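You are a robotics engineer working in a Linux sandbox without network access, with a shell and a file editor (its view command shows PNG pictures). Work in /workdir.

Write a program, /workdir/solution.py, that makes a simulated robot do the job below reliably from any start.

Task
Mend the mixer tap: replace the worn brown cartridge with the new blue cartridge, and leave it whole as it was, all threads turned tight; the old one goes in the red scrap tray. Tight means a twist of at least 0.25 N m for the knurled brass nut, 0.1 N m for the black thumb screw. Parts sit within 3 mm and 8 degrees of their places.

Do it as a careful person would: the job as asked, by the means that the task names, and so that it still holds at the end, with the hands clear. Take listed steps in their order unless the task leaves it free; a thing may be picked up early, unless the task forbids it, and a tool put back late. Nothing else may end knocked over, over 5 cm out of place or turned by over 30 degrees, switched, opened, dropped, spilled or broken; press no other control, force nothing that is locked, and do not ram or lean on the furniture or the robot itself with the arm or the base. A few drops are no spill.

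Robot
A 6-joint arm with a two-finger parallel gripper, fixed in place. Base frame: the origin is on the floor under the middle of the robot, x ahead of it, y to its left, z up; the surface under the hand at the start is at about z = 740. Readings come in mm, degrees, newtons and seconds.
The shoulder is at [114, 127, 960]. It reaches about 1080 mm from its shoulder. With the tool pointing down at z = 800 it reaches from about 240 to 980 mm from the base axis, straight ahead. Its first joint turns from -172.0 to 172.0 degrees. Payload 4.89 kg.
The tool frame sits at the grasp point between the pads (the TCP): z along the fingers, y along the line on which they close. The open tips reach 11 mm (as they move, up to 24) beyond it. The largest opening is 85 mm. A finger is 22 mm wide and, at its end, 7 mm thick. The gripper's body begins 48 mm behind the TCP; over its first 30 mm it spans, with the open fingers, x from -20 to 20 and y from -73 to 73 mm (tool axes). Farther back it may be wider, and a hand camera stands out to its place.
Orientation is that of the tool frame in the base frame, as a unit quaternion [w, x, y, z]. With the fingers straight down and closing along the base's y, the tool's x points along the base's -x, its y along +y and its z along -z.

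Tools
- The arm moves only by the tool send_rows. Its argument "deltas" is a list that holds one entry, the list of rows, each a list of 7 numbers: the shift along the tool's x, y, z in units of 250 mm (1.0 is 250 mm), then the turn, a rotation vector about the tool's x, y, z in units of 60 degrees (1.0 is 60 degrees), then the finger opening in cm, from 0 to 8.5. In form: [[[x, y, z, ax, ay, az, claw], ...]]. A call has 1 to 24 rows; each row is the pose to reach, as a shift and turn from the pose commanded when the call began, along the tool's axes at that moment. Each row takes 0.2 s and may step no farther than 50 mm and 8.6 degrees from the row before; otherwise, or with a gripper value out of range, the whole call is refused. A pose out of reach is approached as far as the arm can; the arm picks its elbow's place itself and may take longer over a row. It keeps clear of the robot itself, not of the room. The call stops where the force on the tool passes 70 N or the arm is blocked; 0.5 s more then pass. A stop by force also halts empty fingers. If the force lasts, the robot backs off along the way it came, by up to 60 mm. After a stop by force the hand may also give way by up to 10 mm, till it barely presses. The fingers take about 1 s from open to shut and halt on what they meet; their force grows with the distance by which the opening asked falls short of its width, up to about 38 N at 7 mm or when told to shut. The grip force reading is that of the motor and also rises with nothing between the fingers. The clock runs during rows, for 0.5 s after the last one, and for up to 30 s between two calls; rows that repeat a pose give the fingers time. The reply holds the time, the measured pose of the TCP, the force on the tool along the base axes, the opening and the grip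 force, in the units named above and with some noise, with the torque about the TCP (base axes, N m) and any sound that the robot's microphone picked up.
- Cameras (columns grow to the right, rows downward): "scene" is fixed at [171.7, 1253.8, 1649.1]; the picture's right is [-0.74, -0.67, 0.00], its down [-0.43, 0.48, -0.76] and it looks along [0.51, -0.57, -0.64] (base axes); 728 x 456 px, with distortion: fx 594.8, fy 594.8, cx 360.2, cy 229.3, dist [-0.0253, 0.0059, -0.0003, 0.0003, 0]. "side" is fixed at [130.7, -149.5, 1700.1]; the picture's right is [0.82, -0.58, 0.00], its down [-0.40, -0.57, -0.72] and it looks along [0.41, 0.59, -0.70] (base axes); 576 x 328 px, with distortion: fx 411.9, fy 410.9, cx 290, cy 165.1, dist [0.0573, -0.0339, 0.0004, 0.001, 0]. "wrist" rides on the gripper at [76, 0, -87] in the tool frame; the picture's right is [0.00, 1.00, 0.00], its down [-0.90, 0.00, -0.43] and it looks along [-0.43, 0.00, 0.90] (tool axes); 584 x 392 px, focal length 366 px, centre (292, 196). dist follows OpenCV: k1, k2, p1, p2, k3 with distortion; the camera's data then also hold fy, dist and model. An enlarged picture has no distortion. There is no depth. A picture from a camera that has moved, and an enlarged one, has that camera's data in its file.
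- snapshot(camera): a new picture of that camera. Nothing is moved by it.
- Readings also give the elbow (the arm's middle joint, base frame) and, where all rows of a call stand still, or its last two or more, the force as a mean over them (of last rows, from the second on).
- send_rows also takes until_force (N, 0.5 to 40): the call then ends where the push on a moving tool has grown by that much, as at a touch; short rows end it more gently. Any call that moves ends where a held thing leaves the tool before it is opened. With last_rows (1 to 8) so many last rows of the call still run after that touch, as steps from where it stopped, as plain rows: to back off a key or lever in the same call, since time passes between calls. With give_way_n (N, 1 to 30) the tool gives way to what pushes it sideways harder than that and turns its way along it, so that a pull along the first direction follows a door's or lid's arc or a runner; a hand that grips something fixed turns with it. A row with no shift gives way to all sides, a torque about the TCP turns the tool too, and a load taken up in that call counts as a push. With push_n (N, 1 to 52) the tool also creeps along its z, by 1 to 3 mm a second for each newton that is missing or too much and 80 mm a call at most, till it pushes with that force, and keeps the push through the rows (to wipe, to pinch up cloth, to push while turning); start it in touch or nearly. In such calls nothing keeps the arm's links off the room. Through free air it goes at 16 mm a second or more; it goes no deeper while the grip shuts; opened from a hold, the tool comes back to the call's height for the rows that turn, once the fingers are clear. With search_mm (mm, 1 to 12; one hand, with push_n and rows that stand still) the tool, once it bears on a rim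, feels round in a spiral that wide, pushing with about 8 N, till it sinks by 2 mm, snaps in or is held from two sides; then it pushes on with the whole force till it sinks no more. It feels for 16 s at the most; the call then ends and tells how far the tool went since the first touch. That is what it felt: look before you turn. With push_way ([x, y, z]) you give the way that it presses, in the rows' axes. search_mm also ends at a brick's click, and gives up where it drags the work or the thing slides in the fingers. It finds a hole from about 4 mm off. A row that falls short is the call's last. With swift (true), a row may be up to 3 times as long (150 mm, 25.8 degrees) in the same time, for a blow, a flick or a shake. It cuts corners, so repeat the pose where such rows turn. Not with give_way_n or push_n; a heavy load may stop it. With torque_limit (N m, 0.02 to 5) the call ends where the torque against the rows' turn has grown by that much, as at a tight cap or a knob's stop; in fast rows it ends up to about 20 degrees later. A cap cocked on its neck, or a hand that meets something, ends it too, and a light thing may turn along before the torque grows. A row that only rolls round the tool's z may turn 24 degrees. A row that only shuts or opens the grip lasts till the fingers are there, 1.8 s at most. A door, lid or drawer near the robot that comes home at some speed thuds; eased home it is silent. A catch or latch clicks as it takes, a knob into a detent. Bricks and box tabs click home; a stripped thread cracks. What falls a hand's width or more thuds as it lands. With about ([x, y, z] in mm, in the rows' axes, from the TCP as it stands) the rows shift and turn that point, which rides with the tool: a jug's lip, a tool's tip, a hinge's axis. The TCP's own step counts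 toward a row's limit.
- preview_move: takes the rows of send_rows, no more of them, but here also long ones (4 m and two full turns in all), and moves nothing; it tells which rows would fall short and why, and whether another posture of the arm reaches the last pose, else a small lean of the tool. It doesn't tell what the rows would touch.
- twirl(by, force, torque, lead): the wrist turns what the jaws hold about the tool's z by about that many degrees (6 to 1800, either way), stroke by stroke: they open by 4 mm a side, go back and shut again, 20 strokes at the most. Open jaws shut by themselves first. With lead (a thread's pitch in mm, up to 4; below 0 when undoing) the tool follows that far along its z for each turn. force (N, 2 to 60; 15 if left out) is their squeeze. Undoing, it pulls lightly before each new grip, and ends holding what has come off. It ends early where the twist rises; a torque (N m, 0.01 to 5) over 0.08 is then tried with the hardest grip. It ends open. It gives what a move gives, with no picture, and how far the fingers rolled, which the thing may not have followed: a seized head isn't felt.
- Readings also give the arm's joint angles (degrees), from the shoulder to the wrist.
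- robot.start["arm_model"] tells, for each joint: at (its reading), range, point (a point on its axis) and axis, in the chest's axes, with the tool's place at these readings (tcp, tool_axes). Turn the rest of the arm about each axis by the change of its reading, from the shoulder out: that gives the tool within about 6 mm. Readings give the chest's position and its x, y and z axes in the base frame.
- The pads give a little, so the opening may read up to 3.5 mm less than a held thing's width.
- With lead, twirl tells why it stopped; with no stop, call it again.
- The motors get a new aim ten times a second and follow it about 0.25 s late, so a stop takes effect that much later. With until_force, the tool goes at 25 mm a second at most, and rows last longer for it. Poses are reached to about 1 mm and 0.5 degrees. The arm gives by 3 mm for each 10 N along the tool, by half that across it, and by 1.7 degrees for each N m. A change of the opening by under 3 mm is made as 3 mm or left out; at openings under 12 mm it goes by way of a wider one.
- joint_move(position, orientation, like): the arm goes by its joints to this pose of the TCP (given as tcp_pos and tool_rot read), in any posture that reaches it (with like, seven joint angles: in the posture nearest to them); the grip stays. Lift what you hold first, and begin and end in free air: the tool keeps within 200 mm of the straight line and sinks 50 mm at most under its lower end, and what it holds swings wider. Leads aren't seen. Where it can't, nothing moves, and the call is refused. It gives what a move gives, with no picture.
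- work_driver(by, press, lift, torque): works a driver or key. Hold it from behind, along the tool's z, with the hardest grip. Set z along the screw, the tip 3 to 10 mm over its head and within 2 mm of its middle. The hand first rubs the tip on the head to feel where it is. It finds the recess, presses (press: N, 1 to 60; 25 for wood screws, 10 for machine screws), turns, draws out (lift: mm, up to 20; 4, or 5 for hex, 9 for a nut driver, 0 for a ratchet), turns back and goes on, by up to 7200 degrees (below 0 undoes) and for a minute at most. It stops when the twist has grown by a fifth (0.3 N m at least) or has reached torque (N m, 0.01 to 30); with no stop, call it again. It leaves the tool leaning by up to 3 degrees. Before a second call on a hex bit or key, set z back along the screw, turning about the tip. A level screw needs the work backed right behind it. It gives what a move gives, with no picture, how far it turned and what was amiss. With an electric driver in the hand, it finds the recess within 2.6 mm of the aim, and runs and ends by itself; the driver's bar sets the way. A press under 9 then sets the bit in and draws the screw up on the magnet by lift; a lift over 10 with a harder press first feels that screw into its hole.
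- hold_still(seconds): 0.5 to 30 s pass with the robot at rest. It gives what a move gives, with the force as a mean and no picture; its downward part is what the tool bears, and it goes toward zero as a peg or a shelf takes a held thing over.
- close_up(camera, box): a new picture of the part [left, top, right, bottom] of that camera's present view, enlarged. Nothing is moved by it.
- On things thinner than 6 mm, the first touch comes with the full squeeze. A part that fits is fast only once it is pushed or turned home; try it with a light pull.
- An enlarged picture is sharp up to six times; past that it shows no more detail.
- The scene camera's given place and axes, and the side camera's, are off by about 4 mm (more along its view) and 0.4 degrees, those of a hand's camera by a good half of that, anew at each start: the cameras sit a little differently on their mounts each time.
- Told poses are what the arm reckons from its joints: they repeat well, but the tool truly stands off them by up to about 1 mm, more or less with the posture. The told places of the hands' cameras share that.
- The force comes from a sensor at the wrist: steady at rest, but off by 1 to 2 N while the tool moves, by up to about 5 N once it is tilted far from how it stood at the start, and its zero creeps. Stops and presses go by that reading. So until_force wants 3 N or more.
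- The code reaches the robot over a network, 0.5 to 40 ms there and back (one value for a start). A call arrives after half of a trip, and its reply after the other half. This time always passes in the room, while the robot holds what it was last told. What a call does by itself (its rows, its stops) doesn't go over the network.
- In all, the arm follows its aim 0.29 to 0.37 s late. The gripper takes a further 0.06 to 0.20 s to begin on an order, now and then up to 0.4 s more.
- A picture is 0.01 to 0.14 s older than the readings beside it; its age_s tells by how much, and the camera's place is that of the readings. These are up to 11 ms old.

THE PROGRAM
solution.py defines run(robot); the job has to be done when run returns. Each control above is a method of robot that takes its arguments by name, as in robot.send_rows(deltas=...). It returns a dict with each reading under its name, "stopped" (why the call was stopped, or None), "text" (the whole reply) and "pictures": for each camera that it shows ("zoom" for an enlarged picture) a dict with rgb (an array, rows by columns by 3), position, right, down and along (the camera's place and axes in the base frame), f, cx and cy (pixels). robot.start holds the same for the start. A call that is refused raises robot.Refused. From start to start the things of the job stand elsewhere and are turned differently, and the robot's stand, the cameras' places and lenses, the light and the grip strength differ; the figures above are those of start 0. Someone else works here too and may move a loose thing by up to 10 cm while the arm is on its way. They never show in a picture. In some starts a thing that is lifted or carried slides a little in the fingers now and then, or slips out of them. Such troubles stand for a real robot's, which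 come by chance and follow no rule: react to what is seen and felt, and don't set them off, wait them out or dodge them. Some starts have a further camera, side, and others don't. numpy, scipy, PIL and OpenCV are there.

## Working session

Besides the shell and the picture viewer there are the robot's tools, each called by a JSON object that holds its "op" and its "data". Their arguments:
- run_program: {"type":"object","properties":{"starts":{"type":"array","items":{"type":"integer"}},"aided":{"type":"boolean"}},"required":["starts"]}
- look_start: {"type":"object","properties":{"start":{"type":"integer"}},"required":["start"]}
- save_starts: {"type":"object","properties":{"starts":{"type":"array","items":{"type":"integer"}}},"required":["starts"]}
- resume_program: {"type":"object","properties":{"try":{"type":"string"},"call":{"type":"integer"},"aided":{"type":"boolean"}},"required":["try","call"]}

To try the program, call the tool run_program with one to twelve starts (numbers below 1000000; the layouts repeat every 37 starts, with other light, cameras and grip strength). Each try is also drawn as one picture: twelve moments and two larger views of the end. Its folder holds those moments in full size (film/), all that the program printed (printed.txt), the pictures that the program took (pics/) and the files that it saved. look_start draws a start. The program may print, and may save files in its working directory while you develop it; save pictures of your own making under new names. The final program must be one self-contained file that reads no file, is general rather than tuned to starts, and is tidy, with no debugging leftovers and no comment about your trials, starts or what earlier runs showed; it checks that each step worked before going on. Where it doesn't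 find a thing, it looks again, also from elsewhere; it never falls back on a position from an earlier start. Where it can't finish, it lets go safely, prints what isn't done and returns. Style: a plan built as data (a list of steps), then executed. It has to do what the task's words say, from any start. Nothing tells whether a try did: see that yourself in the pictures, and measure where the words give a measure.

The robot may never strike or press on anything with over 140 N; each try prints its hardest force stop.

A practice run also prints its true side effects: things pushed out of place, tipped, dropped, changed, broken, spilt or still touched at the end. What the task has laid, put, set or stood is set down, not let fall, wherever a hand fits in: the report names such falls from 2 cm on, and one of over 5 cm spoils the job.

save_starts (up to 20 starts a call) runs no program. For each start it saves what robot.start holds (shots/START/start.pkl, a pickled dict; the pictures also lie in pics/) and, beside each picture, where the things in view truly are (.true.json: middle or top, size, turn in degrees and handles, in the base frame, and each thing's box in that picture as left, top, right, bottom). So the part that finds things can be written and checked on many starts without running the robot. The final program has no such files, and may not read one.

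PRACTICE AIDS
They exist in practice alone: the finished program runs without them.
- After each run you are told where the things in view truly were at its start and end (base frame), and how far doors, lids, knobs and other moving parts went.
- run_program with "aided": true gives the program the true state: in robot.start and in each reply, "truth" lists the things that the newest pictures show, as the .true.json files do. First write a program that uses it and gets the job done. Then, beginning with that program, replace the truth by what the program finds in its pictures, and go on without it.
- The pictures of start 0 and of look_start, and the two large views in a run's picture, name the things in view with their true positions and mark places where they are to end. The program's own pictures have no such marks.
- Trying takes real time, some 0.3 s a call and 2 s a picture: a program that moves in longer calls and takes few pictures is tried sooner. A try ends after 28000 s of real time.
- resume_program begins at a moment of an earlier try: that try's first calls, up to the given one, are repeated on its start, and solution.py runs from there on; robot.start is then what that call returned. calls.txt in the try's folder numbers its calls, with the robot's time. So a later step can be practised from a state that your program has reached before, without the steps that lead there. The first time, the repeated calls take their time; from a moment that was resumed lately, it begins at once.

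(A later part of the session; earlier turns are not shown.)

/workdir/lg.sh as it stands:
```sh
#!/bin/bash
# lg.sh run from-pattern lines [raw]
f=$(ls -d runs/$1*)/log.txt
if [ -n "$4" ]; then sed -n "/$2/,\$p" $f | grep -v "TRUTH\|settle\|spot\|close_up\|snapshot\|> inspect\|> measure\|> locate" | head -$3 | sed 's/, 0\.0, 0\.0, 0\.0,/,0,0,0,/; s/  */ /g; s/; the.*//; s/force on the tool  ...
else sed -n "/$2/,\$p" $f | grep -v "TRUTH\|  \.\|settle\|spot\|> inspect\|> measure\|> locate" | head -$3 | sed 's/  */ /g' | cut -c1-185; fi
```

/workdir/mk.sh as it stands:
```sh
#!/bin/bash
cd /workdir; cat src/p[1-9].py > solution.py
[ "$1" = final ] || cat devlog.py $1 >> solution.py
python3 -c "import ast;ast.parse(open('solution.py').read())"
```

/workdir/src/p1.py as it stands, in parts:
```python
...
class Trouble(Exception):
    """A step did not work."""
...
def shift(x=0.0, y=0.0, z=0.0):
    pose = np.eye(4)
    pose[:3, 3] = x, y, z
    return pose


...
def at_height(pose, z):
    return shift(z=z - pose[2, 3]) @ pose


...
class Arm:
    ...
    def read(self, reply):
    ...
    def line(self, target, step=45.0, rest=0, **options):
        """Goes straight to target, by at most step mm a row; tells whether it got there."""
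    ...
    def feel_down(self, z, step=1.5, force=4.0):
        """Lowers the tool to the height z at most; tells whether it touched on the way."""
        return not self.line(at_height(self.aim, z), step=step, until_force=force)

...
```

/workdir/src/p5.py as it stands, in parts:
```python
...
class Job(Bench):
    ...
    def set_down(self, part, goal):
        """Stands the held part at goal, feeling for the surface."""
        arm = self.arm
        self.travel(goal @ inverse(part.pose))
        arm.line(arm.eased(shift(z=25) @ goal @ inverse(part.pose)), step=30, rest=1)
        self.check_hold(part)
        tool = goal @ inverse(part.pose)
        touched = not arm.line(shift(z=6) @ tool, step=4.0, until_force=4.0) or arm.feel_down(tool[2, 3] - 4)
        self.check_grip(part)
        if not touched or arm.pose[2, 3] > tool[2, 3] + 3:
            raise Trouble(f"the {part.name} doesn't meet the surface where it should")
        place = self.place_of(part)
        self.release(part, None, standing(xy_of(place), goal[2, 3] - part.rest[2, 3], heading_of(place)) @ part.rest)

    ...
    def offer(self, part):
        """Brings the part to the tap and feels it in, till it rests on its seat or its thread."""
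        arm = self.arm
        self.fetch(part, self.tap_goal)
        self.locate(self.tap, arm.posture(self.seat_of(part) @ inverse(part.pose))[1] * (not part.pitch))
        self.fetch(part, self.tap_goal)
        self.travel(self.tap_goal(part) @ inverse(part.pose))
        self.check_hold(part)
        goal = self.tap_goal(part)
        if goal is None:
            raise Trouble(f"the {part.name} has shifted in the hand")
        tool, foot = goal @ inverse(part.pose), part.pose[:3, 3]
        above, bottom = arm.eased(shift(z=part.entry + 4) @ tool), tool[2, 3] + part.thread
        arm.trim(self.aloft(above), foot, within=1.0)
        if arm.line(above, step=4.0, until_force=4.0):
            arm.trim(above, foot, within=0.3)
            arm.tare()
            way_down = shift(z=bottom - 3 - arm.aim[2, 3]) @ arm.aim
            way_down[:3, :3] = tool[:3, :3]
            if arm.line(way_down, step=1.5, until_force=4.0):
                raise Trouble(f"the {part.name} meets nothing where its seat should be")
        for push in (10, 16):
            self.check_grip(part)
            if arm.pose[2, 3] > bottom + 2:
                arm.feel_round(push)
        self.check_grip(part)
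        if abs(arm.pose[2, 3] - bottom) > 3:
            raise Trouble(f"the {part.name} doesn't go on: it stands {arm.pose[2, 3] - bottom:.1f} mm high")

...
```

```bash
cd /workdir && ./lg.sh 021_start32 "> offer new" 75 raw
```

```text
 282.0 #177 > offer new cartridge
 282.0 #177 > take new cartridge
 287.1 #178 .7 [-76.8, 222.9, 0.0, -1.1, -3.9, -14.6, 20.0] p[914.3, 322.7, 929.7] j-0.2 F[0.2, -0.1, -0.2] T-0.01 g19.9
 287.1 #180 < measure True s0.98 new cartridge at [963.53 331.4 748.83] h46.1 lean0.0 | err[-0.43 0.48 -0.17] 1.1 tilt0
 287.1 #180 > surround new cartridge
 292.0 #181 .5 [0.0,0,0,0, 0.0, -100.2, 22.0] p[914.2, 322.6, 929.5] j-100.4 F[-0.4, 0.4, -0.4] T-0.02 g23.2
 293.9 #182 .6 [-1.3, -43.4, 3.0, 3.8, 30.8, -23.9, 22.0] p[953.9, 340.7, 929.2] j-120.4 F[0.4, 0.4, 1.1] T-0.07 g23.2
 295.2 #183 .3 [-48.2, 1.4, 75.9, -0.8, -0.4, -0.5, 22.0] p[954.0, 340.3, 839.8] j-120.3 F[0.3, 1.0, 0.9] T-0.09 g23.2
 295.2 #184 < measure True s1.00 new cartridge at [963.68 330.85 748.67] h45.4 lean0.0 | err[-0.27 -0.08 -0.33] 0.4 tilt0
 298.6 #185 .5 [-9.8, -0.1, 17.4, -0.4, -0.0, 0.6, 22.0] {'until_force': 4.0} p[954.8, 339.6, 819.9] j-119.8 F[0.3, 1.0, 1.2] T-0.1 g23.2
 299.6 #186 .2 [0.0,0,0,0, 0.0, 0.0, 22.0] p[954.8, 339.6, 820.0] j-119.8 F[0.38, 0.95, 1.2] T-0.1 g23.2
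 301.1 #187 .1 [0.0,0,0,0, 0.0, 0.0, 0.0] p[954.9, 339.7, 820.4] j-119.8 F[0.49, 0.63, 1.35] T-0.07 g8.1
 301.1 #187 > lift new cartridge
 302.2 #188 .2 [4.2, -0.0, -6.8, -0.0, 0.0, -0.0, 0.0] {'until_force': 7} p[954.8, 339.6, 827.6] j-119.8 F[0.4, 0.4, 0.7] T-0.08 g8.1
 304.1 #189 .6 [54.1, -0.0, -86.6, 0.8, 0.4, 0.5, 0.0] p[954.6, 339.5, 929.8] j-119.3 F[0.5, 0.6, 0.3] T-0.09 g8.1
 304.1 #190 < inspect True s0.91 new cartridge at [964.34 330.85 857.68] h45.6 lean0.5 rel[-27.72 -0.34 -67.84 24.58 25.55 88.07] | err[ 0.18 0.07 -1.32] 0.6 tilt1
 306.7 #191 .8 [0.0,0,0,0, 0.0, 190.8, 0.0] p[955.1, 339.7, 929.8] j70.9 F[0.6, 1.1, 0.7] T-0.12 g8.1
 308.6 #192 .6 [48.2, -63.8, -38.7, 12.7, 30.0, 20.5, 0.0] p[867.0, 350.9, 930.4] j91.4 F[-0.1, 0.3, -0.9] T0.02 g8.1
 308.6 #194 < measure True s0.85 tap at [855.52 394.87 749.09] h-175.0 lean0.0 | err[-0.06 0.28 0.09] 0.0 tilt0
 311.3 #195 .6 [32.9, -2.1, 0.0, -1.7, 31.9, 8.7, 0.0] p[857.6, 382.2, 930.4] j94.3 F[-1.0, -1.1, -1.3] T-0.08 g8.1
 311.3 #196 < inspect True s0.99 new cartridge at [856.12 395.34 858.42] h-175.2 lean0.4 rel[-26.84 -0.65 -68.08 24.58 25.25 87.61] | err[-0.18 1.16 -0.57] 0.8 tilt1
 313.0 #197 .4 [-8.3, -0.9, 12.9, -0.1, -0.2, -0.5, 0.0] {'until_force': 4.0} p[856.3, 382.1, 914.3] j94.3 F[-1.1, -1.1, -1.2] T-0.08 g8.1
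 313.9 #198 .1 [0.4, 0.2, -0.7, 0.0, 0.0, -0.0, 0.0] p[856.3, 382.0, 915.6] j94.3 F[-0.7, -1.2, -1.4] T-0.06 g8.1
 314.9 #199 .1 [-0.2, 0.4, 0.4, 0.0, 0.0, -0.0, 0.0] p[856.8, 382.5, 915.6] j94.4 F[-0.7, -0.7, -1.4] T-0.04 g8.1
 315.8 #200 .1 [-0.6, -0.1, 0.2, 0.0, 0.0, -0.0, 0.0] p[856.3, 382.3, 914.2] j94.3 F[-0.7, -1.2, -1.3] T-0.06 g8.1
 316.7 #201 .1 [0.3, 0.2, -0.9, 0.0, 0.0, -0.0, 0.0] p[856.9, 381.2, 915.1] j94.3 F[-0.8, -1.0, -0.9] T-0.07 g8.1
 317.8 #202 .2 [0.0,0,0,0, 0.0, 0.0, 0.0] p[856.9, 381.2, 915.1] j94.3 F[-0.87, -1.12, -1.03] T-0.08 g8.1
 321.9 #203 .17 [-13.2, 0.2, 21.2, -0.0, -0.0, 0.0, 0.0] {'until_force': 4.0} p[857.3, 381.9, 892.7] j94.3 F[-1.5, -0.9, 2.9] T-0.05 g8.1
 321.9 #203 ! offer the new cartridge meets nothing where its seat should be [('blue cartridge', [855.0, 394.0, 850.0], -85.0, 0, 203)]
 321.9 #203 > recover
 323.0 #204 .2 [0.0,0,0,0, 0.0, 0.0, 0.0] p[857.3, 381.9, 892.6] j94.3 F[-1.45, -0.75, 2.84] T-0.06 g8.1
 325.3 #205 .8 [21.0, -0.3, -33.9, 0.0, 0.0, -0.0, 0.0] {'until_force': 22} p[857.3, 381.9, 930.5] j94.3 F[-0.8, -0.7, -1.4] T-0.06 g8.1
 325.3 #205 > offer new cartridge
 327.2 #206 .6 [-26.1, 7.2, -16.3, 2.0, -31.8, -8.6, 0.0] p[866.8, 352.0, 930.9] j91.0 F[-0.3, 0.6, -0.2] T0.0 g8.1
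 327.2 #208 < measure True s0.87 tap at [855.48 394.71 748.96] h-175.0 lean0.0 | err[-0.1 0.12 -0.04] 0.0 tilt0
 329.9 #209 .6 [32.1, -2.7, 0.0, -2.0, 31.8, 8.6, 0.0] p[857.2, 381.9, 930.8] j94.1 F[-0.9, -1.0, -1.4] T-0.06 g8.1
 329.9 #210 < inspect True s0.92 new cartridge at [855.91 394.71 859.02] h-174.9 lean0.1 rel[-26.72 -0.49 -67.85 24.59 25.22 87.72] | err[-0.54 0.63 0.02] 0.1 tilt0
 331.8 #211 .5 [-8.6, -0.4, 13.6, -0.1, -0.0, 0.1, 0.0] {'until_force': 4.0} p[855.9, 381.8, 914.7] j94.1 F[-0.8, -1.3, -1.3] T-0.05 g8.1
 332.7 #212 .1 [-0.0, 0.8, -0.1, -0.0, -0.0, 0.0, 0.0] p[857.0, 382.0, 914.3] j94.1 F[-0.6, -0.8, -1.1] T-0.04 g8.1
 333.6 #213 .1 [0.1, -0.3, -0.4, -0.0, -0.0, 0.0, 0.0] p[856.9, 382.1, 914.5] j94.1 F[-0.6, -0.8, -0.7] T-0.02 g8.1
 334.7 #214 .2 [0.0,0,0,0, 0.0, 0.0, 0.0] p[856.9, 382.1, 914.5] j94.1 F[-0.56, -0.84, -0.91] T-0.04 g8.1
 338.8 #215 .17 [-13.0, 0.2, 21.1, 0.0, -0.0, -0.0, 0.0] {'until_force': 4.0} p[857.0, 382.1, 892.6] j94.0 F[-1.2, -1.1, 2.3] T-0.02 g8.1
 338.8 #215 ! offer the new cartridge meets nothing where its seat should be [('blue cartridge', [854.0, 394.0, 850.0], -85.0, 0, 215)]
 338.8 #215 > recover
 339.9 #216 .2 [0.0,0,0,0, 0.0, 0.0, 0.0] p[857.0, 382.1, 892.6] j94.0 F[-1.18, -1.22, 2.4] T-0.03 g8.1
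 342.4 #217 .9 [21.2, -0.3, -34.3, -0.0, -0.0, 0.0, 0.0] {'until_force': 22} p[857.1, 381.9, 930.1] j94.1 F[-0.6, -1.6, -1.7] T-0.05 g8.1
 342.4 #217 > offer new cartridge
 344.3 #218 .6 [-27.0, 7.0, -16.8, 2.0, -31.7, -8.6, 0.0] p[865.9, 351.0, 930.5] j91.0 F[0.2, 0.4, -0.4] T-0.02 g8.1
 344.3 #220 < measure True s0.87 tap at [855.53 394.58 748.74] h-175.0 lean0.0 | err[-0.05 -0.01 -0.26] 0.0 tilt0
 347.0 #221 .6 [32.1, -2.4, 0.0, -2.0, 31.7, 8.6, 0.0] p[856.6, 381.3, 930.7] j94.1 F[-0.3, -1.3, -1.4] T-0.02 g8.1
 347.0 #222 < inspect True s0.95 new cartridge at [855.63 394.17 858.85] h-175.2 lean0.0 rel[-26.91 -0.83 -67.85 24.5 25.37 87.65] | err[ 0.13 1.04 -0.15] -0.2 tilt0
 348.9 #223 .5 [-8.1, 0.1, 13.9, 0.2, 0.0, -0.0, 0.0] {'until_force': 4.0} p[856.2, 381.9, 914.4] j94.1 F[-0.6, -0.9, -1.4] T-0.03 g8.1
 349.8 #224 .1 [-0.1, 0.3, -0.3, 0.0, -0.0, -0.0, 0.0] p[856.2, 381.7, 914.3] j94.1 F[-0.5, -1.1, -1.3] T-0.04 g8.1
 350.7 #225 .1 [0.1, 0.3, -0.3, 0.0, 0.0, -0.0, 0.0] p[857.3, 381.9, 915.1] j94.1 F[-0.7, -1.2, -1.6] T-0.06 g8.1
 351.6 #226 .1 [-0.4, -0.8, 0.4, 0.0, 0.0, -0.0, 0.0] p[856.5, 381.0, 914.6] j94.1 F[-0.7, -1.0, -1.8] T-0.06 g8.1
 352.5 #227 .1 [0.6, 0.1, 0.4, -0.0, 0.0, -0.0, 0.0] p[856.3, 382.5, 914.6] j94.2 F[-1.1, -1.6, -1.0] T-0.08 g8.1
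 353.6 #228 .2 [0.0,0,0,0, 0.0, 0.0, 0.0] p[856.4, 382.5, 914.6] j94.2 F[-1.04, -1.54, -1.23] T-0.08 g8.1
 357.8 #229 .17 [-13.2, 0.2, 21.3,0,0,0, 0.0] {'until_force': 4.0} p[856.7, 382.1, 892.7] j94.2 F[0.3, -0.9, -0.3] T-0.03 g8.1 stopped in row 17: the F
 358.9 #230 .2 [0.0,0,0,0, 0.0, 0.0, 0.0] p[856.7, 382.1, 892.7] j94.2 F[0.2, -0.9, -0.58] T-0.03 g8.1
 360.2 #231 .3 [-1.1, 0.0, 1.8, 0.0, -0.0, -0.0, 0.0] p[856.8, 382.0, 892.6] j94.1 F[-0.74, -1.12, 2.53] T-0.03 g8.1
 361.5 #232 .3 [-0.5, 0.0, 0.7, 0.0, -0.0, -0.0, 0.0] p[856.6, 382.1, 892.6] j94.2 F[0.14, -1.8, 4.04] T-0.03 g8.1
 362.8 #233 .3 [1.1, -0.0, -1.7, 0.0, -0.0, -0.0, 0.0] p[856.7, 382.1, 892.6] j94.2 F[-0.13, -0.83, 1.44] T-0.02 g8.1
 364.1 #234 .3 [0.5, -0.0, -0.9, 0.0, -0.0, -0.0, 0.0] p[856.8, 382.1, 892.7] j94.2 F[-0.08, -0.64, -0.29] T-0.03 g8.1
 365.2 #235 .1 [0.0,0,0,0, 0.0, 0.0, 20.0] p[856.8, 382.1, 892.7] j94.2 F[-0.28, -1.01, -1.01] T-0.03 g20.4
 366.6 #236 .4 [19.6, -0.4, -31.6, 0.0, -0.0, -0.0, 20.0] p[856.6, 382.2, 929.7] j94.2 F[-1.0, -1.3, -1.4] T-0.07 g20.4
 366.6 #236 > check_seat new cartridge
 366.6 #236 > gauge new cartridge
 368.6 #237 .6 [10.6, -0.9, 6.6, 1.8, -31.8, -8.5, 20.0] p[853.9, 394.3, 929.9] j94.1 F[0.0, 0.2, -0.1] T0.01 g20.4
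 368.6 #239 < measure True s0.81 tap at [855.57 394.71 748.56] h-174.9 lean0.0 | err[-0.01 0.05 -0.44] 0.1 tilt0
 368.6 #240 < gauge True s0.94 new cartridge at [855.17 394.98 820.96] h-174.7 lean0.3 rel[ 0.38 -0.31 72.4 -0.25 -0.18 0.22] | err[-0.22 0.72 -0.03] 0.3 tilt0
 368.6 #240 > offer nut
 368.6 #240 > take nut
 371.7 #241 .4 [0.0,0,0,0, 0.0, -74.1, 20.0] p[854.0, 394.5, 930.2] j20.1 F[0.1, -0.1, -0.5] T0.0 g20.4
 373.6 #242 .6 [38.1, -186.6, 0.0, 0.0, -0.0, -8.1, 20.0] p[808.3, 209.3, 929.6] j0.0 F[-0.1, 0.5, -0.2] T0.0 g20.4
 373.6 #244 < measure True s0.87 nut at [809.39 209.28 749.09] h-29.8 lean0.0 | err[-0.61 0.28 -0.41] 122.2 tilt0
```

View /workdir/runs/021_start32/film.png

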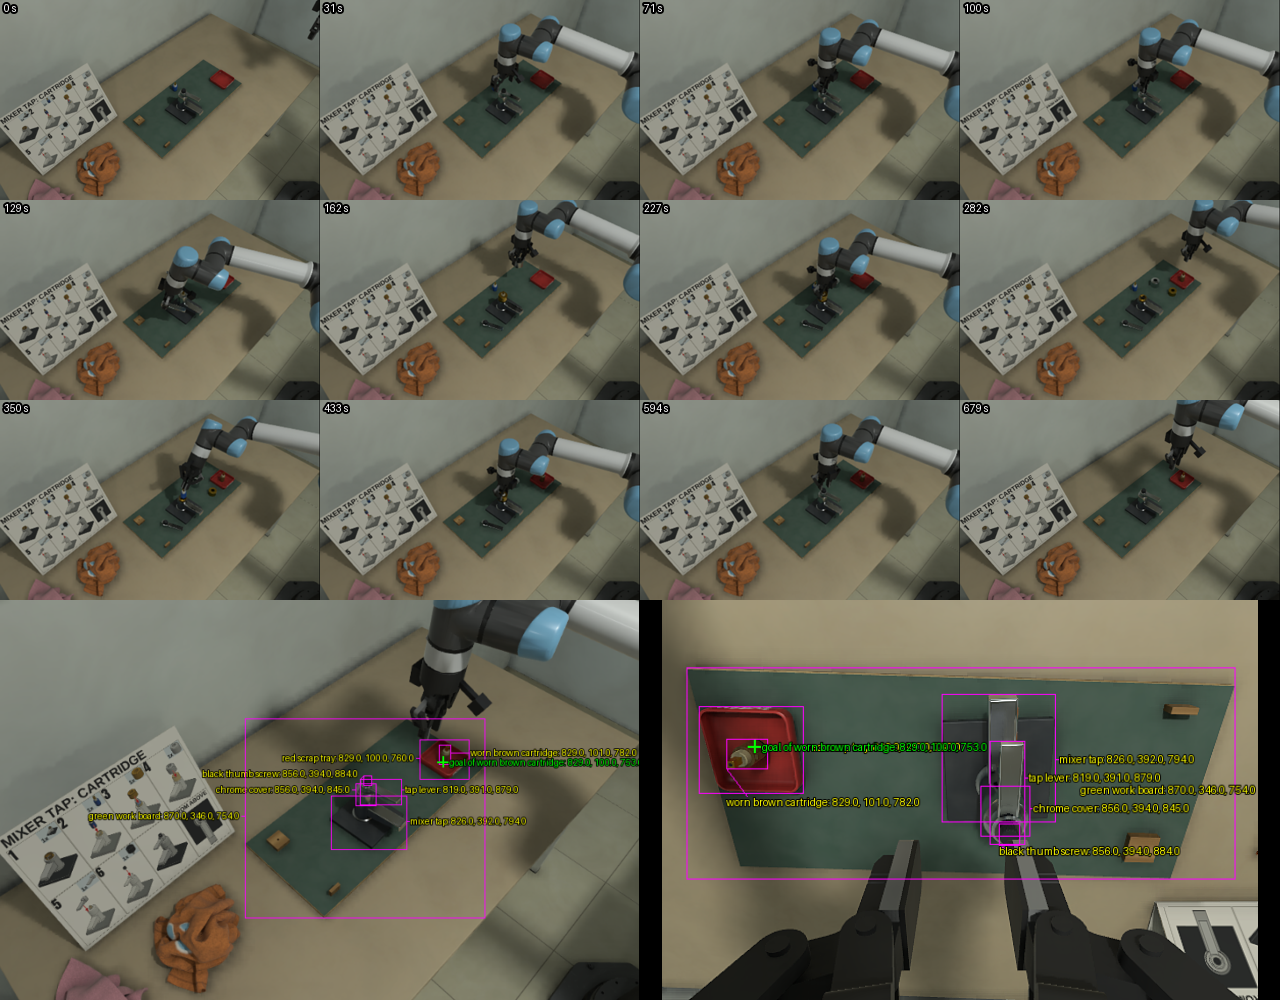

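```bash
cd /workdir && python3 - <<'E'
s=open('src/p5.py').read()
s=s.replace("""            way_down = shift(z=bottom - 3 - arm.aim[2, 3]) @ arm.aim
            way_down[:3, :3] = tool[:3, :3]
            if arm.line(way_down, step=1.5, until_force=4.0):
                raise Trouble(f"the {part.name} meets nothing where its seat should be")
""","""            way_down = at_height(arm.aim, bottom - 6)
            way_down[:3, :3] = tool[:3, :3]
            arm.line(way_down, step=1.5, until_force=4.0)
""")
s=s.replace("arm.feel_down(tool[2, 3] - 4)","arm.feel_down(tool[2, 3] - 6)")
open('src/p5.py','w').write(s)
E
./mk.sh; grep -c . runs/021_start10/log.txt; ./lg.sh 021_start10 "> calibrate" 120
```

```text
755
 3.3 #4 > calibrate
 24.2 #16 < cal [ 3.49 -1.79 -0.57 0.03 -0.08 -0.11] tap at [735.52 580.79 749. ] h-142.3 lean0.0 | err[ 0.03 -0.39 0. ] -0.3 tilt0
 24.2 #16 > undo thumb screw
 32.9 #20 < measure True s0.72 tap at [735.66 580.92 749.28] h-142.5 lean0.0 | err[ 0.11 -0.18 0.28] -0.5 tilt0
 32.9 #20 > surround thumb screw
 76.1 #39 > is_fast
 79.4 #42 < is_fast True
 89.1 #46 > is_fast
 93.8 #50 < is_fast False
 97.5 #53 > take lever
 101.2 #57 < measure True s0.69 tap at [735.29 580.56 748.97] h-142.5 lean0.0 | err[-0.27 -0.52 -0.03] -0.5 tilt0
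 101.2 #57 > surround lever
 110.5 #62 > lift lever
 113.3 #65 < inspect True s0.89 lever at [735.26 579.89 905.14] h-142.5 lean3.9 rel[ 0.31 0.74 -24.56 0.91 3.71 0.02] | err[-1.55 -0.65 1.21] -0.5 tilt4
 113.3 #65 > lay_aside lever
 115.3 #67 > set_down lever
 119.8 #70 < inspect True s0.86 lever at [657.88 683.38 778.42] h-120.4 lean17.5 rel[ -0.65 -0.04 -24.58 0.47 5.19 -0.29] | err[-0.82 -0.47 0.29] -0.4 tilt16
 128.0 #74 > take cover
 129.8 #77 < measure True s0.70 tap at [735.72 580.75 749.3 ] h-142.3 lean0.0 | err[ 0.24 -0.44 0.3 ] -0.3 tilt0
 129.8 #77 > surround cover
 141.0 #83 > lift cover
 144.6 #86 < inspect True s0.93 cover at [735.47 579.56 896. ] h-142.3 lean0.3 rel[ -0.1 0.49 -33.7 0.28 -0.53 22.23] | err[-0.44 -0.4 0. ] -0.3 tilt0
 144.6 #86 > lay_aside cover
 146.8 #88 > set_down cover
 150.1 #91 < inspect True s0.90 cover at [795.83 468.42 774.16] h-120.1 lean0.4 rel[ 0.29 0.42 -33.54 0.31 -0.46 22.23] | err[-0.2 -0.69 0.16] -0.1 tilt1
 157.9 #95 > undo nut
 159.5 #98 < measure True s0.81 tap at [735.29 580.72 749.5 ] h-142.4 lean0.0 | err[-0.25 -0.39 0.5 ] -0.4 tilt0
 159.5 #98 > surround nut
 206.8 #118 > is_fast
 211.6 #122 < is_fast False
 211.6 #122 > lift nut
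 214.5 #125 < inspect True s0.87 nut at [736.08 580.92 900.19] h-142.4 lean0.6 rel[ 0.8 -0.57 -30.11 0.9 -0.33 -159.33] | err[-0.06 -0.07 0.69] 119.6 tilt0
 214.5 #125 > lay_aside nut
 219.0 #128 > set_down nut
 222.6 #131 < inspect True s0.92 nut at [663.12 440.82 774.25] h59.8 lean0.1 rel[ 1.55 0.39 -30.13 1.18 -0.25 -159.33] | err[-0.89 -0.14 0.75] 119.8 tilt1
 230.6 #135 > take worn cartridge
 232.3 #138 < measure True s0.84 tap at [735.36 580.64 749.53] h-142.4 lean0.0 | err[-0.16 -0.5 0.53] -0.4 tilt0
 232.3 #138 > surround worn cartridge
 242.5 #144 > lift worn cartridge
 245.5 #147 < inspect True s0.97 worn cartridge at [735.5 581.13 860.74] h-143.3 lean0.6 rel[ -0.43 -0.38 -68.96 0.37 0.35 -90.97] | err[-0.92 0.05 -0.28] -1.3 tilt0
 249.8 #151 < measure True s0.86 scrap tray at [707.58 275.93 749.27] h-176.3 lean0.0 | err[-0.42 -0.07 0.27] 179.7 tilt0
 249.8 #151 > set_down worn cartridge
 253.2 #154 < inspect True s0.92 worn cartridge at [707.11 274.79 779.1 ] h91.4 lean0.2 rel[ 0.07 1.18 -67.29 0.14 0.59 -89.77] | err[-1.02 -0.76 1.1 ] 0.4 tilt0
 262.2 #161 < measure True s0.87 scrap tray at [708.26 275.66 748.95] h-176.3 lean0.0 | err[ 0.26 -0.34 -0.05] 179.7 tilt0
 264.4 #164 < measure True s0.98 worn cartridge at [707.99 276.2 753.39] h89.7 lean0.0 | err[ 0. -0.3 0.39] -0.3 tilt0
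 264.4 #164 > offer new cartridge
 264.4 #164 > take new cartridge
 269.2 #167 < measure True s0.97 new cartridge at [763.3 375.79 749.21] h-10.1 lean0.0 | err[-0.22 -0.47 0.21] -0.1 tilt0
 269.2 #167 > surround new cartridge
 276.7 #171 < measure True s0.97 new cartridge at [763.35 375.77 749.26] h-9.5 lean0.0 | err[-0.17 -0.48 0.26] 0.5 tilt0
 283.0 #174 > lift new cartridge
 286.1 #177 < inspect True s0.97 new cartridge at [763.15 376.17 863.03] h-10.8 lean0.6 rel[ 0.25 0.09 -67.27 -0.26 0.47 -91.36] | err[-0.23 0.15 2.02] -0.8 tilt0
 290.9 #181 < measure True s0.89 tap at [735.61 580.44 749.59] h-142.7 lean0.0 | err[-0.01 -0.56 0.59] -0.7 tilt0
 292.8 #183 < inspect True s0.99 new cartridge at [735.25 579.53 862.03] h-142.7 lean0.2 rel[ 1.16 -0.84 -68.08 0.01 0.27 -91.37] | err[-0.04 -0.4 1.02] -0.7 tilt0
 312.3 #197 > check_seat new cartridge
 312.3 #197 > gauge new cartridge
 313.5 #200 < measure True s0.85 tap at [735.77 580.58 748.98] h-142.6 lean0.0 | err[ 0.18 -0.46 -0.02] -0.6 tilt0
 313.5 #201 < gauge True s0.95 new cartridge at [736.24 580.43 821.68] h-142.4 lean0.3 rel[-0.28 0.41 72.69 0.01 0.26 0.14] | err[-0.06 -0.56 0.67] -0.4 tilt0
 313.5 #201 > offer nut
 313.5 #201 > take nut
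 318.8 #205 < measure True s0.86 nut at [662.73 441.48 749.46] h59.8 lean0.0 | err[-0.27 -0.52 -0.04] 118.8 tilt0
 318.8 #205 > surround nut
 323.3 #208 < measure True s0.78 nut at [662.78 441.36 749.9 ] h59.8 lean0.0 | err[-0.22 -0.64 0.4 ] 118.8 tilt0
 328.6 #211 > lift nut
 332.0 #214 < inspect True s0.97 nut at [661.98 440.54 900.59] h59.8 lean0.9 rel[ 0.57 0.04 -29.21 1.26 -0.06 -179.93] | err[-0.93 -1.28 1.09] 118.8 tilt0
 334.2 #217 < measure True s0.75 tap at [735.55 580.51 749.91] h-143.1 lean0.0 | err[-0.2 -0.32 0.91] -1.1 tilt0
 336.5 #219 < inspect True s0.94 nut at [735.44 580.02 899.94] h30.1 lean0.3 rel[ 0.31 0.54 -29.95 0.95 0.15 -179.93] | err[-0.6 -1.04 0.44] 119.1 tilt1
 351.8 #231 < measure True s0.78 tap at [735.5 580.52 750.28] h-143.8 lean0.0 | err[-0.47 -0.01 1.28] -1.8 tilt0
 351.8 #231 > tighten nut
 351.8 #231 > surround nut
 413.7 #261 > wind_up nut
 418.1 #266 < wind_up True
 422.4 #269 > check_seat nut
 422.4 #269 > gauge nut
 423.5 #272 < measure True s0.80 tap at [735.75 579.94 749.96] h-142.9 lean0.0 | err[0.07 0.01 0.96] -0.9 tilt0
 423.5 #273 < gauge True s0.94 nut at [735.69 579.32 830.55] h-142.9 lean1.0 rel[ 0.42 0.46 80.58 0.72 -0.67 0. ] | err[-0.29 -1.45 2.05] -40.9 tilt0
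 423.5 #273 > offer cover
 423.5 #273 > take cover
 428.1 #277 < measure True s0.83 cover at [795.4 467.91 749.23] h-120.1 lean0.0 | err[-0.6 -0.09 0.23] -0.1 tilt0
 428.1 #277 > surround cover
 432.1 #280 < measure True s0.75 cover at [795.35 467.79 749.26] h-120.1 lean0.0 | err[-0.65 -0.21 0.26] -0.1 tilt0
 439.5 #285 > lift cover
 442.7 #288 < inspect True s0.91 cover at [795.43 467.17 897.14] h-120.1 lean0.3 rel[ 0.33 0.6 -33.06 0.28 -0.28 21.87] | err[-0.53 -0.73 0.14] -0.1 tilt0
 445.4 #291 < measure True s0.79 tap at [735.48 580.29 750.34] h-143.5 lean0.0 | err[-0.41 0.63 1.34] -1.5 tilt0
 448.9 #293 < inspect True s0.93 cover at [734.25 579.8 896.97] h-142.7 lean0.2 rel[ -0.54 0.74 -33.23 0.23 -0.27 21.87] | err[-0.72 -0.24 -0.03] 0.3 tilt0
 471.9 #306 > is_fast
 476.6 #310 < is_fast True
 479.8 #312 > check_seat cover
 479.8 #312 > gauge cover
 481.0 #315 < measure True s0.79 tap at [735.46 580.19 749.84] h-142.5 lean0.0 | err[-0.09 0.09 0.84] -0.5 tilt0
 481.0 #316 < gauge True s0.89 cover at [735.44 580.3 827.37] h-142.5 lean0.2 rel[-0.06 -0.1 77.53 -0.03 -0.23 -0. ] | err[-0.5 -0.66 0.37] 1.5 tilt0
 481.0 #316 > offer lever
 481.0 #316 > take lever
 484.7 #319 < measure True s0.80 lever at [658.46 681.72 753.38] h-117.1 lean16.0 | err[ 0.64 -2.06 0.26] 2.9 tilt16
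 484.7 #319 > surround lever
 489.2 #322 < measure True s0.70 lever at [658.39 681.65 753.4 ] h-120.3 lean16.0 | err[-1.3 -1.11 0.28] -0.3 tilt16
 495.1 #326 > lift lever
 498.4 #329 < inspect True s0.87 lever at [657.95 681.69 905. ] h-119.5 lean17.3 rel[ -0.25 0.49 -25.66 0.67 1.28 0.57] | err[-0.52 -1.28 0.02] -0.5 tilt16
 500.7 #332 < measure True s0.67 tap at [735.62 580.38 749.66] h-142.8 lean0.0 | err[-0.04 0.43 0.66] -0.8 tilt0
 504.0 #334 < inspect True s0.89 lever at [735.18 581.13 904.08] h-142.8 lean0.2 rel[ -0.7 0.24 -26.11 0.76 1.34 0.43] | err[-0.95 0.08 0.51] -0.8 tilt1
 520.0 #344 > check_seat lever
 520.0 #344 > gauge lever
 521.2 #347 < measure True s0.74 tap at [735.83 579.96 749.27] h-142.3 lean0.0 | err[ 0.34 -0.21 0.27] -0.3 tilt0
 521.2 #348 < gauge True s0.90 lever at [736.44 579.82 865.04] h-142.2 lean3.4 rel[ -0.39 0.49 115.77 1.24 3.12 0.04] | err[-1.18 -0.75 1.53] -0.2 tilt4
 521.2 #348 > gauge thumb screw
 524.7 #351 < measure True s0.63 tap at [735.78 580.34 749.22] h-142.3 lean0.0 | err[0.28 0.18 0.22] -0.3 tilt0
 524.7 #352 < gauge True s0.81 thumb screw at [734.91 580.28 876.96] h-142.3 lean0.9 rel[ 0.72 -0.49 12.75 -0.74 -0.53 -0. ] | err[-0.92 -0.77 0.96] 151.7 tilt0
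 524.7 #352 > tighten thumb screw
 524.7 #352 > surround thumb screw
 587.3 #386 > wind_up thumb screw
 590.9 #390 < wind_up True
 594.5 #393 > check_seat thumb screw
 594.5 #393 > gauge thumb screw
 595.7 #396 < measure True s0.68 tap at [735.56 579.8 749.24] h-141.5 lean0.0 | err[ 0.31 -0.68 0.24] 0.5 tilt0
 595.7 #397 < gauge True s0.93 thumb screw at [735.33 578.87 874.7 ] h-141.5 lean0.8 rel[ 0.75 0.59 10.46 0.5 -0.61 -0. ] | err[-0.63 -1.98 1.7 ] 153.5 tilt0
 601.4 #401 < measure True s1.00 scrap tray at [707.43 275.46 749.34] h-176.3 lean0.0 | err[-0.57 -0.54 0.34] 179.7 tilt0
 603.1 #404 < measure True s0.99 worn cartridge at [707.9 275.75 753.29] h89.4 lean0.0 | err[-0.08 -0.75 0.29] -0.6 tilt0
```

{"op": "run_program", "data": {"starts": [11,28,4,9,8,12,14,15,16,17,18,19], "aided": true}}

```text
start 11: the program ran to its end; ended at 640 s after 430 calls; force stops 0; side effects: none; picture: runs/022_start11/film.png
truly, at the start (base frame, mm): mixer tap middle [701.0, 510.0, 794.0], turned -68.0 degrees; blue cartridge middle [769.0, 380.0, 778.0], turned 172.0 degrees; tap lever middle [695.0, 508.0, 879.0], turned -68.0 degrees; chrome cover middle [729.0, 522.0, 845.0], turned -68.0 degrees; black thumb screw middle [729.0, 522.0, 884.0], turned -68.0 degrees; scrap top [667.0, 222.0, 753.0], turned -91.0 degrees
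truly, at the end (base frame, mm): mixer tap middle [701.0, 511.0, 794.0], turned -68.0 degrees; blue cartridge middle [728.0, 522.0, 850.0], turned -67.0 degrees; tap lever middle [695.0, 509.0, 879.0], turned -68.0 degrees; chrome cover middle [729.0, 523.0, 845.0], turned -68.0 degrees; black thumb screw middle [729.0, 523.0, 884.0], turned 137.0 degrees; worn brown cartridge middle [667.0, 224.0, 782.0], turned 180.0 degrees; scrap top [667.0, 222.0, 753.0], turned -91.0 degrees; green work board middle [717.0, 466.0, 754.0], turned -91.0 degrees; red scrap tray middle [667.0, 222.0, 760.0], turned -91.0 degrees
The tap is mended.

start 28: the program ran to its end; ended at 587 s after 402 calls; force stops 0; side effects: none; picture: runs/022_start28/film.png
truly, at the start (base frame, mm): mixer tap middle [684.0, 288.0, 794.0], turned -85.0 degrees; blue cartridge middle [749.0, 416.0, 778.0], turned 69.0 degrees; tap lever middle [678.0, 288.0, 879.0], turned -85.0 degrees; chrome cover middle [714.0, 291.0, 845.0], turned -85.0 degrees; black thumb screw middle [714.0, 291.0, 884.0], turned -85.0 degrees; scrap top [690.0, 78.0, 753.0], turned -87.0 degrees; red scrap tray middle [690.0, 78.0, 760.0], turned -87.0 degrees
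truly, at the end (base frame, mm): mixer tap middle [684.0, 288.0, 794.0], turned -85.0 degrees; blue cartridge middle [713.0, 290.0, 850.0], turned -85.0 degrees; tap lever middle [678.0, 287.0, 879.0], turned -85.0 degrees; chrome cover middle [714.0, 291.0, 845.0], turned -85.0 degrees; black thumb screw middle [714.0, 291.0, 884.0], turned 123.0 degrees; worn brown cartridge middle [691.0, 79.0, 782.0], turned 180.0 degrees; scrap top [690.0, 78.0, 753.0], turned -87.0 degrees; green work board middle [721.0, 325.0, 754.0], turned -87.0 degrees; red scrap tray middle [690.0, 78.0, 760.0], turned -87.0 degrees
The tap is mended.

start 4: the program ran to its end; ended at 681 s after 445 calls; force stops 0; side effects: none; picture: runs/022_start4/film.png
truly, at the start (base frame, mm): mixer tap middle [754.0, 477.0, 794.0], turned -42.0 degrees; blue cartridge middle [721.0, 342.0, 778.0], turned 177.0 degrees; tap lever middle [750.0, 473.0, 879.0], turned -42.0 degrees; chrome cover middle [774.0, 500.0, 845.0], turned -42.0 degrees; black thumb screw middle [774.0, 500.0, 884.0], turned -42.0 degrees; scrap top [704.0, 215.0, 753.0], turned 110.0 degrees; red scrap tray middle [704.0, 215.0, 760.0], turned 110.0 degrees
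truly, at the end (base frame, mm): mixer tap middle [755.0, 477.0, 794.0], turned -42.0 degrees; blue cartridge middle [774.0, 498.0, 850.0], turned -41.0 degrees; tap lever middle [751.0, 472.0, 879.0], turned -41.0 degrees; chrome cover middle [775.0, 500.0, 845.0], turned -42.0 degrees; black thumb screw middle [775.0, 500.0, 884.0], turned 173.0 degrees; worn brown cartridge middle [707.0, 217.0, 782.0], turned 180.0 degrees; scrap top [704.0, 215.0, 753.0], turned 110.0 degrees; green work board middle [748.0, 439.0, 754.0], turned -91.0 degrees; red scrap tray middle [704.0, 215.0, 760.0], turned 110.0 degrees
Could not take off the lever, with the screw in it: there is no room for the lever.
Could not take off the lever, with the screw in it: there is no room for the lever.
The tap is mended.

start 9: the program ran to its end; ended at 523 s after 285 calls; force stops 0; side effects: none; picture: runs/022_start9/film.png
truly, at the start (base frame, mm): mixer tap middle [753.0, 438.0, 794.0], turned -50.0 degrees; blue cartridge middle [802.0, 236.0, 778.0], turned 115.0 degrees; tap lever middle [748.0, 434.0, 879.0], turned -50.0 degrees; chrome cover middle [776.0, 457.0, 845.0], turned -50.0 degrees; black thumb screw middle [776.0, 457.0, 884.0], turned -50.0 degrees; scrap top [748.0, 126.0, 753.0], turned -88.0 degrees
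truly, at the end (base frame, mm): mixer tap middle [753.0, 438.0, 794.0], turned -50.0 degrees; blue cartridge middle [802.0, 236.0, 778.0], turned 115.0 degrees; tap lever middle [824.0, 346.0, 757.0], turned -60.0 degrees; knurled brass nut middle [725.0, 301.0, 763.0], turned -1.0 degrees; chrome cover middle [730.0, 586.0, 767.0], turned -30.0 degrees; black thumb screw middle [853.0, 362.0, 772.0], turned 149.0 degrees; worn brown cartridge middle [783.0, 469.0, 859.0], turned -47.0 degrees; scrap top [748.0, 126.0, 753.0], turned -88.0 degrees; green work board middle [785.0, 372.0, 754.0], turned -88.0 degrees; red scrap tray middle [748.0, 126.0, 760.0], turned -88.0 degrees
Could not put the worn cartridge in the scrap tray: the arm was stopped in row 2: the held thing left the tool; the commanded pose is now the measured one.
Could not put the worn cartridge in the scrap tray: the worn cartridge is nowhere to be seen.
Could not put the worn cartridge in the scrap tray: the worn cartridge is nowhere to be seen.
Could not put the worn cartridge in the scrap tray: the worn cartridge is nowhere to be seen.
Could not put the worn cartridge in the scrap tray: the worn cartridge is nowhere to be seen.
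Not done: put the worn cartridge in the scrap tray; put in the new cartridge; screw the nut on tight; press on the cover; put on the lever; turn the thumb screw tight; see that the worn cartridge is still in the tray; take the hand clear.

start 8: the program ran to its end; ended at 637 s after 418 calls; force stops 0; side effects: none; picture: runs/022_start8/film.png
truly, at the start (base frame, mm): mixer tap middle [744.0, 366.0, 794.0], turned -87.0 degrees; blue cartridge middle [695.0, 265.0, 778.0], turned -85.0 degrees; tap lever middle [738.0, 366.0, 879.0], turned -87.0 degrees; chrome cover middle [774.0, 367.0, 845.0], turned -87.0 degrees; black thumb screw middle [774.0, 367.0, 884.0], turned -87.0 degrees; scrap top [734.0, 178.0, 753.0], turned -156.0 degrees
truly, at the end (base frame, mm): mixer tap middle [744.0, 367.0, 794.0], turned -87.0 degrees; blue cartridge middle [773.0, 368.0, 850.0], turned -87.0 degrees; tap lever middle [738.0, 367.0, 879.0], turned -87.0 degrees; chrome cover middle [775.0, 368.0, 845.0], turned -87.0 degrees; black thumb screw middle [775.0, 368.0, 884.0], turned 123.0 degrees; worn brown cartridge middle [735.0, 181.0, 782.0], turned -178.0 degrees; scrap top [735.0, 178.0, 753.0], turned -156.0 degrees; green work board middle [729.0, 405.0, 754.0], turned -85.0 degrees; red scrap tray middle [735.0, 178.0, 760.0], turned -156.0 degrees
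The tap is mended.

start 12: the program ran to its end; ended at 651 s after 439 calls; force stops 0; side effects: none; picture: runs/022_start12/film.png
truly, at the start (base frame, mm): mixer tap middle [693.0, 479.0, 794.0], turned -49.0 degrees; blue cartridge middle [755.0, 305.0, 778.0], turned 17.0 degrees; tap lever middle [688.0, 475.0, 879.0], turned -49.0 degrees; chrome cover middle [716.0, 499.0, 845.0], turned -49.0 degrees; black thumb screw middle [716.0, 499.0, 884.0], turned -49.0 degrees; scrap top [673.0, 152.0, 753.0], turned -44.0 degrees; red scrap tray middle [673.0, 152.0, 760.0], turned -44.0 degrees
truly, at the end (base frame, mm): mixer tap middle [694.0, 479.0, 794.0], turned -49.0 degrees; blue cartridge middle [716.0, 498.0, 850.0], turned -49.0 degrees; tap lever middle [689.0, 475.0, 879.0], turned -49.0 degrees; chrome cover middle [717.0, 499.0, 845.0], turned -50.0 degrees; black thumb screw middle [717.0, 499.0, 884.0], turned 162.0 degrees; worn brown cartridge middle [674.0, 153.0, 782.0], turned 179.0 degrees; scrap top [674.0, 152.0, 753.0], turned -44.0 degrees; green work board middle [715.0, 389.0, 754.0], turned -86.0 degrees; red scrap tray middle [674.0, 152.0, 760.0], turned -44.0 degrees
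Could not take off the lever, with the screw in it: there is no room for the lever.
Could not take off the lever, with the screw in it: there is no room for the lever.
The tap is mended.

start 14: the program ran to its end; ended at 610 s after 402 calls; force stops 0; side effects: none; picture: runs/022_start14/film.png
truly, at the start (base frame, mm): mixer tap middle [706.0, 354.0, 794.0], turned -40.0 degrees; blue cartridge middle [807.0, 206.0, 778.0], turned -110.0 degrees; tap lever middle [702.0, 349.0, 879.0], turned -40.0 degrees; chrome cover middle [725.0, 377.0, 845.0], turned -40.0 degrees; black thumb screw middle [725.0, 377.0, 884.0], turned -40.0 degrees; scrap top [672.0, 63.0, 753.0], turned 98.0 degrees; red scrap tray middle [672.0, 63.0, 760.0], turned 98.0 degrees
truly, at the end (base frame, mm): mixer tap middle [706.0, 354.0, 794.0], turned -40.0 degrees; blue cartridge middle [724.0, 376.0, 850.0], turned -38.0 degrees; tap lever middle [702.0, 349.0, 879.0], turned -38.0 degrees; chrome cover middle [725.0, 378.0, 845.0], turned -40.0 degrees; black thumb screw middle [725.0, 378.0, 884.0], turned 169.0 degrees; worn brown cartridge middle [675.0, 62.0, 782.0], turned 1.0 degrees; scrap top [672.0, 63.0, 753.0], turned 98.0 degrees; green work board middle [731.0, 298.0, 754.0], turned -87.0 degrees; red scrap tray middle [672.0, 63.0, 760.0], turned 98.0 degrees
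The tap is mended.

start 15: the program ran to its end; ended at 594 s after 408 calls; force stops 0; side effects: none; picture: runs/022_start15/film.png
truly, at the start (base frame, mm): mixer tap middle [791.0, 217.0, 794.0], turned -76.0 degrees; blue cartridge middle [798.0, 107.0, 778.0], turned 76.0 degrees; tap lever middle [785.0, 216.0, 879.0], turned -76.0 degrees; chrome cover middle [820.0, 225.0, 845.0], turned -76.0 degrees; black thumb screw middle [820.0, 225.0, 884.0], turned -76.0 degrees; scrap top [784.0, 5.0, 753.0], turned -83.0 degrees
truly, at the end (base frame, mm): mixer tap middle [790.0, 218.0, 794.0], turned -76.0 degrees; blue cartridge middle [819.0, 225.0, 850.0], turned -74.0 degrees; tap lever middle [785.0, 215.0, 879.0], turned -74.0 degrees; chrome cover middle [820.0, 225.0, 845.0], turned -76.0 degrees; black thumb screw middle [820.0, 225.0, 884.0], turned 131.0 degrees; worn brown cartridge middle [783.0, 7.0, 782.0], turned -180.0 degrees; scrap top [783.0, 6.0, 753.0], turned -83.0 degrees; green work board middle [796.0, 254.0, 754.0], turned -83.0 degrees; red scrap tray middle [783.0, 6.0, 760.0], turned -83.0 degrees
The tap is mended.

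start 16: the program ran to its end; ended at 725 s after 516 calls; force stops 0; side effects: none; picture: runs/022_start16/film.png
truly, at the start (base frame, mm): mixer tap middle [718.0, 352.0, 794.0], turned -103.0 degrees; blue cartridge middle [777.0, 199.0, 778.0], turned 68.0 degrees; tap lever middle [712.0, 353.0, 879.0], turned -103.0 degrees; chrome cover middle [747.0, 345.0, 845.0], turned -103.0 degrees; black thumb screw middle [747.0, 345.0, 884.0], turned -103.0 degrees; scrap top [723.0, 61.0, 753.0], turned -90.0 degrees; red scrap tray middle [723.0, 61.0, 760.0], turned -90.0 degrees
truly, at the end (base frame, mm): mixer tap middle [718.0, 351.0, 794.0], turned -103.0 degrees; blue cartridge middle [746.0, 344.0, 850.0], turned -103.0 degrees; tap lever middle [712.0, 352.0, 879.0], turned -103.0 degrees; chrome cover middle [748.0, 344.0, 845.0], turned -103.0 degrees; black thumb screw middle [748.0, 344.0, 884.0], turned 107.0 degrees; worn brown cartridge middle [725.0, 62.0, 782.0], turned 180.0 degrees; scrap top [723.0, 60.0, 753.0], turned -90.0 degrees; green work board middle [769.0, 305.0, 754.0], turned -90.0 degrees; red scrap tray middle [723.0, 60.0, 760.0], turned -90.0 degrees
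Could not put in the new cartridge: the arm was stopped in row 6: the held thing left the tool; the commanded pose is now the measured one.
Could not screw the nut on tight: the nut stands 1.5 mm over its seat.
Could not put on the lever: the arm was stopped in row 4: the held thing left the tool; the commanded pose is now the measured one.
The tap is mended.

start 17: the program ran to its end; ended at 622 s after 416 calls; force stops 0; side effects: none; picture: runs/022_start17/film.png
truly, at the start (base frame, mm): mixer tap middle [695.0, 381.0, 794.0], turned -93.0 degrees; blue cartridge middle [746.0, 178.0, 778.0], turned -171.0 degrees; tap lever middle [689.0, 381.0, 879.0], turned -93.0 degrees; chrome cover middle [725.0, 379.0, 845.0], turned -93.0 degrees; black thumb screw middle [725.0, 379.0, 884.0], turned -93.0 degrees; scrap top [658.0, 87.0, 753.0], turned -86.0 degrees
truly, at the end (base frame, mm): mixer tap middle [695.0, 381.0, 794.0], turned -93.0 degrees; blue cartridge middle [724.0, 380.0, 850.0], turned -93.0 degrees; tap lever middle [689.0, 381.0, 879.0], turned -93.0 degrees; chrome cover middle [725.0, 379.0, 845.0], turned -92.0 degrees; black thumb screw middle [725.0, 379.0, 884.0], turned 116.0 degrees; worn brown cartridge middle [657.0, 88.0, 782.0], turned 180.0 degrees; scrap top [658.0, 87.0, 753.0], turned -86.0 degrees; green work board middle [687.0, 334.0, 754.0], turned -86.0 degrees; red scrap tray middle [658.0, 87.0, 760.0], turned -86.0 degrees
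Could not screw the nut on tight: the nut is no longer where it was.
The tap is mended.

start 18: the program ran to its end; ended at 625 s after 424 calls; force stops 0; side effects: none; picture: runs/022_start18/film.png
truly, at the start (base frame, mm): mixer tap middle [693.0, 419.0, 794.0], turned -53.0 degrees; blue cartridge middle [698.0, 284.0, 778.0], turned -69.0 degrees; tap lever middle [688.0, 415.0, 879.0], turned -53.0 degrees; chrome cover middle [717.0, 437.0, 845.0], turned -53.0 degrees; black thumb screw middle [717.0, 437.0, 884.0], turned -53.0 degrees; scrap top [709.0, 175.0, 753.0], turned -14.0 degrees
truly, at the end (base frame, mm): mixer tap middle [693.0, 419.0, 794.0], turned -54.0 degrees; blue cartridge middle [716.0, 436.0, 850.0], turned -53.0 degrees; tap lever middle [688.0, 415.0, 879.0], turned -53.0 degrees; chrome cover middle [717.0, 437.0, 845.0], turned -54.0 degrees; black thumb screw middle [717.0, 437.0, 884.0], turned 156.0 degrees; worn brown cartridge middle [710.0, 177.0, 782.0], turned 180.0 degrees; scrap top [709.0, 175.0, 753.0], turned -14.0 degrees; green work board middle [711.0, 400.0, 754.0], turned -89.0 degrees; red scrap tray middle [709.0, 175.0, 760.0], turned -14.0 degrees
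The tap is mended.

start 19: the program ran to its end; ended at 633 s after 405 calls; force stops 0; side effects: none; picture: runs/022_start19/film.png
truly, at the start (base frame, mm): mixer tap middle [761.0, 279.0, 794.0], turned -64.0 degrees; blue cartridge middle [739.0, 133.0, 778.0], turned -106.0 degrees; tap lever middle [756.0, 277.0, 879.0], turned -64.0 degrees; chrome cover middle [788.0, 293.0, 845.0], turned -64.0 degrees; black thumb screw middle [788.0, 293.0, 884.0], turned -64.0 degrees; scrap top [748.0, 45.0, 753.0], turned -84.0 degrees
truly, at the end (base frame, mm): mixer tap middle [761.0, 280.0, 794.0], turned -64.0 degrees; blue cartridge middle [786.0, 293.0, 850.0], turned -62.0 degrees; tap lever middle [756.0, 277.0, 879.0], turned -63.0 degrees; chrome cover middle [788.0, 294.0, 845.0], turned -63.0 degrees; black thumb screw middle [788.0, 294.0, 884.0], turned 141.0 degrees; worn brown cartridge middle [752.0, 49.0, 782.0], turned -180.0 degrees; scrap top [748.0, 46.0, 753.0], turned -84.0 degrees; green work board middle [765.0, 295.0, 754.0], turned -84.0 degrees; red scrap tray middle [748.0, 46.0, 760.0], turned -84.0 degrees
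The tap is mended.
```

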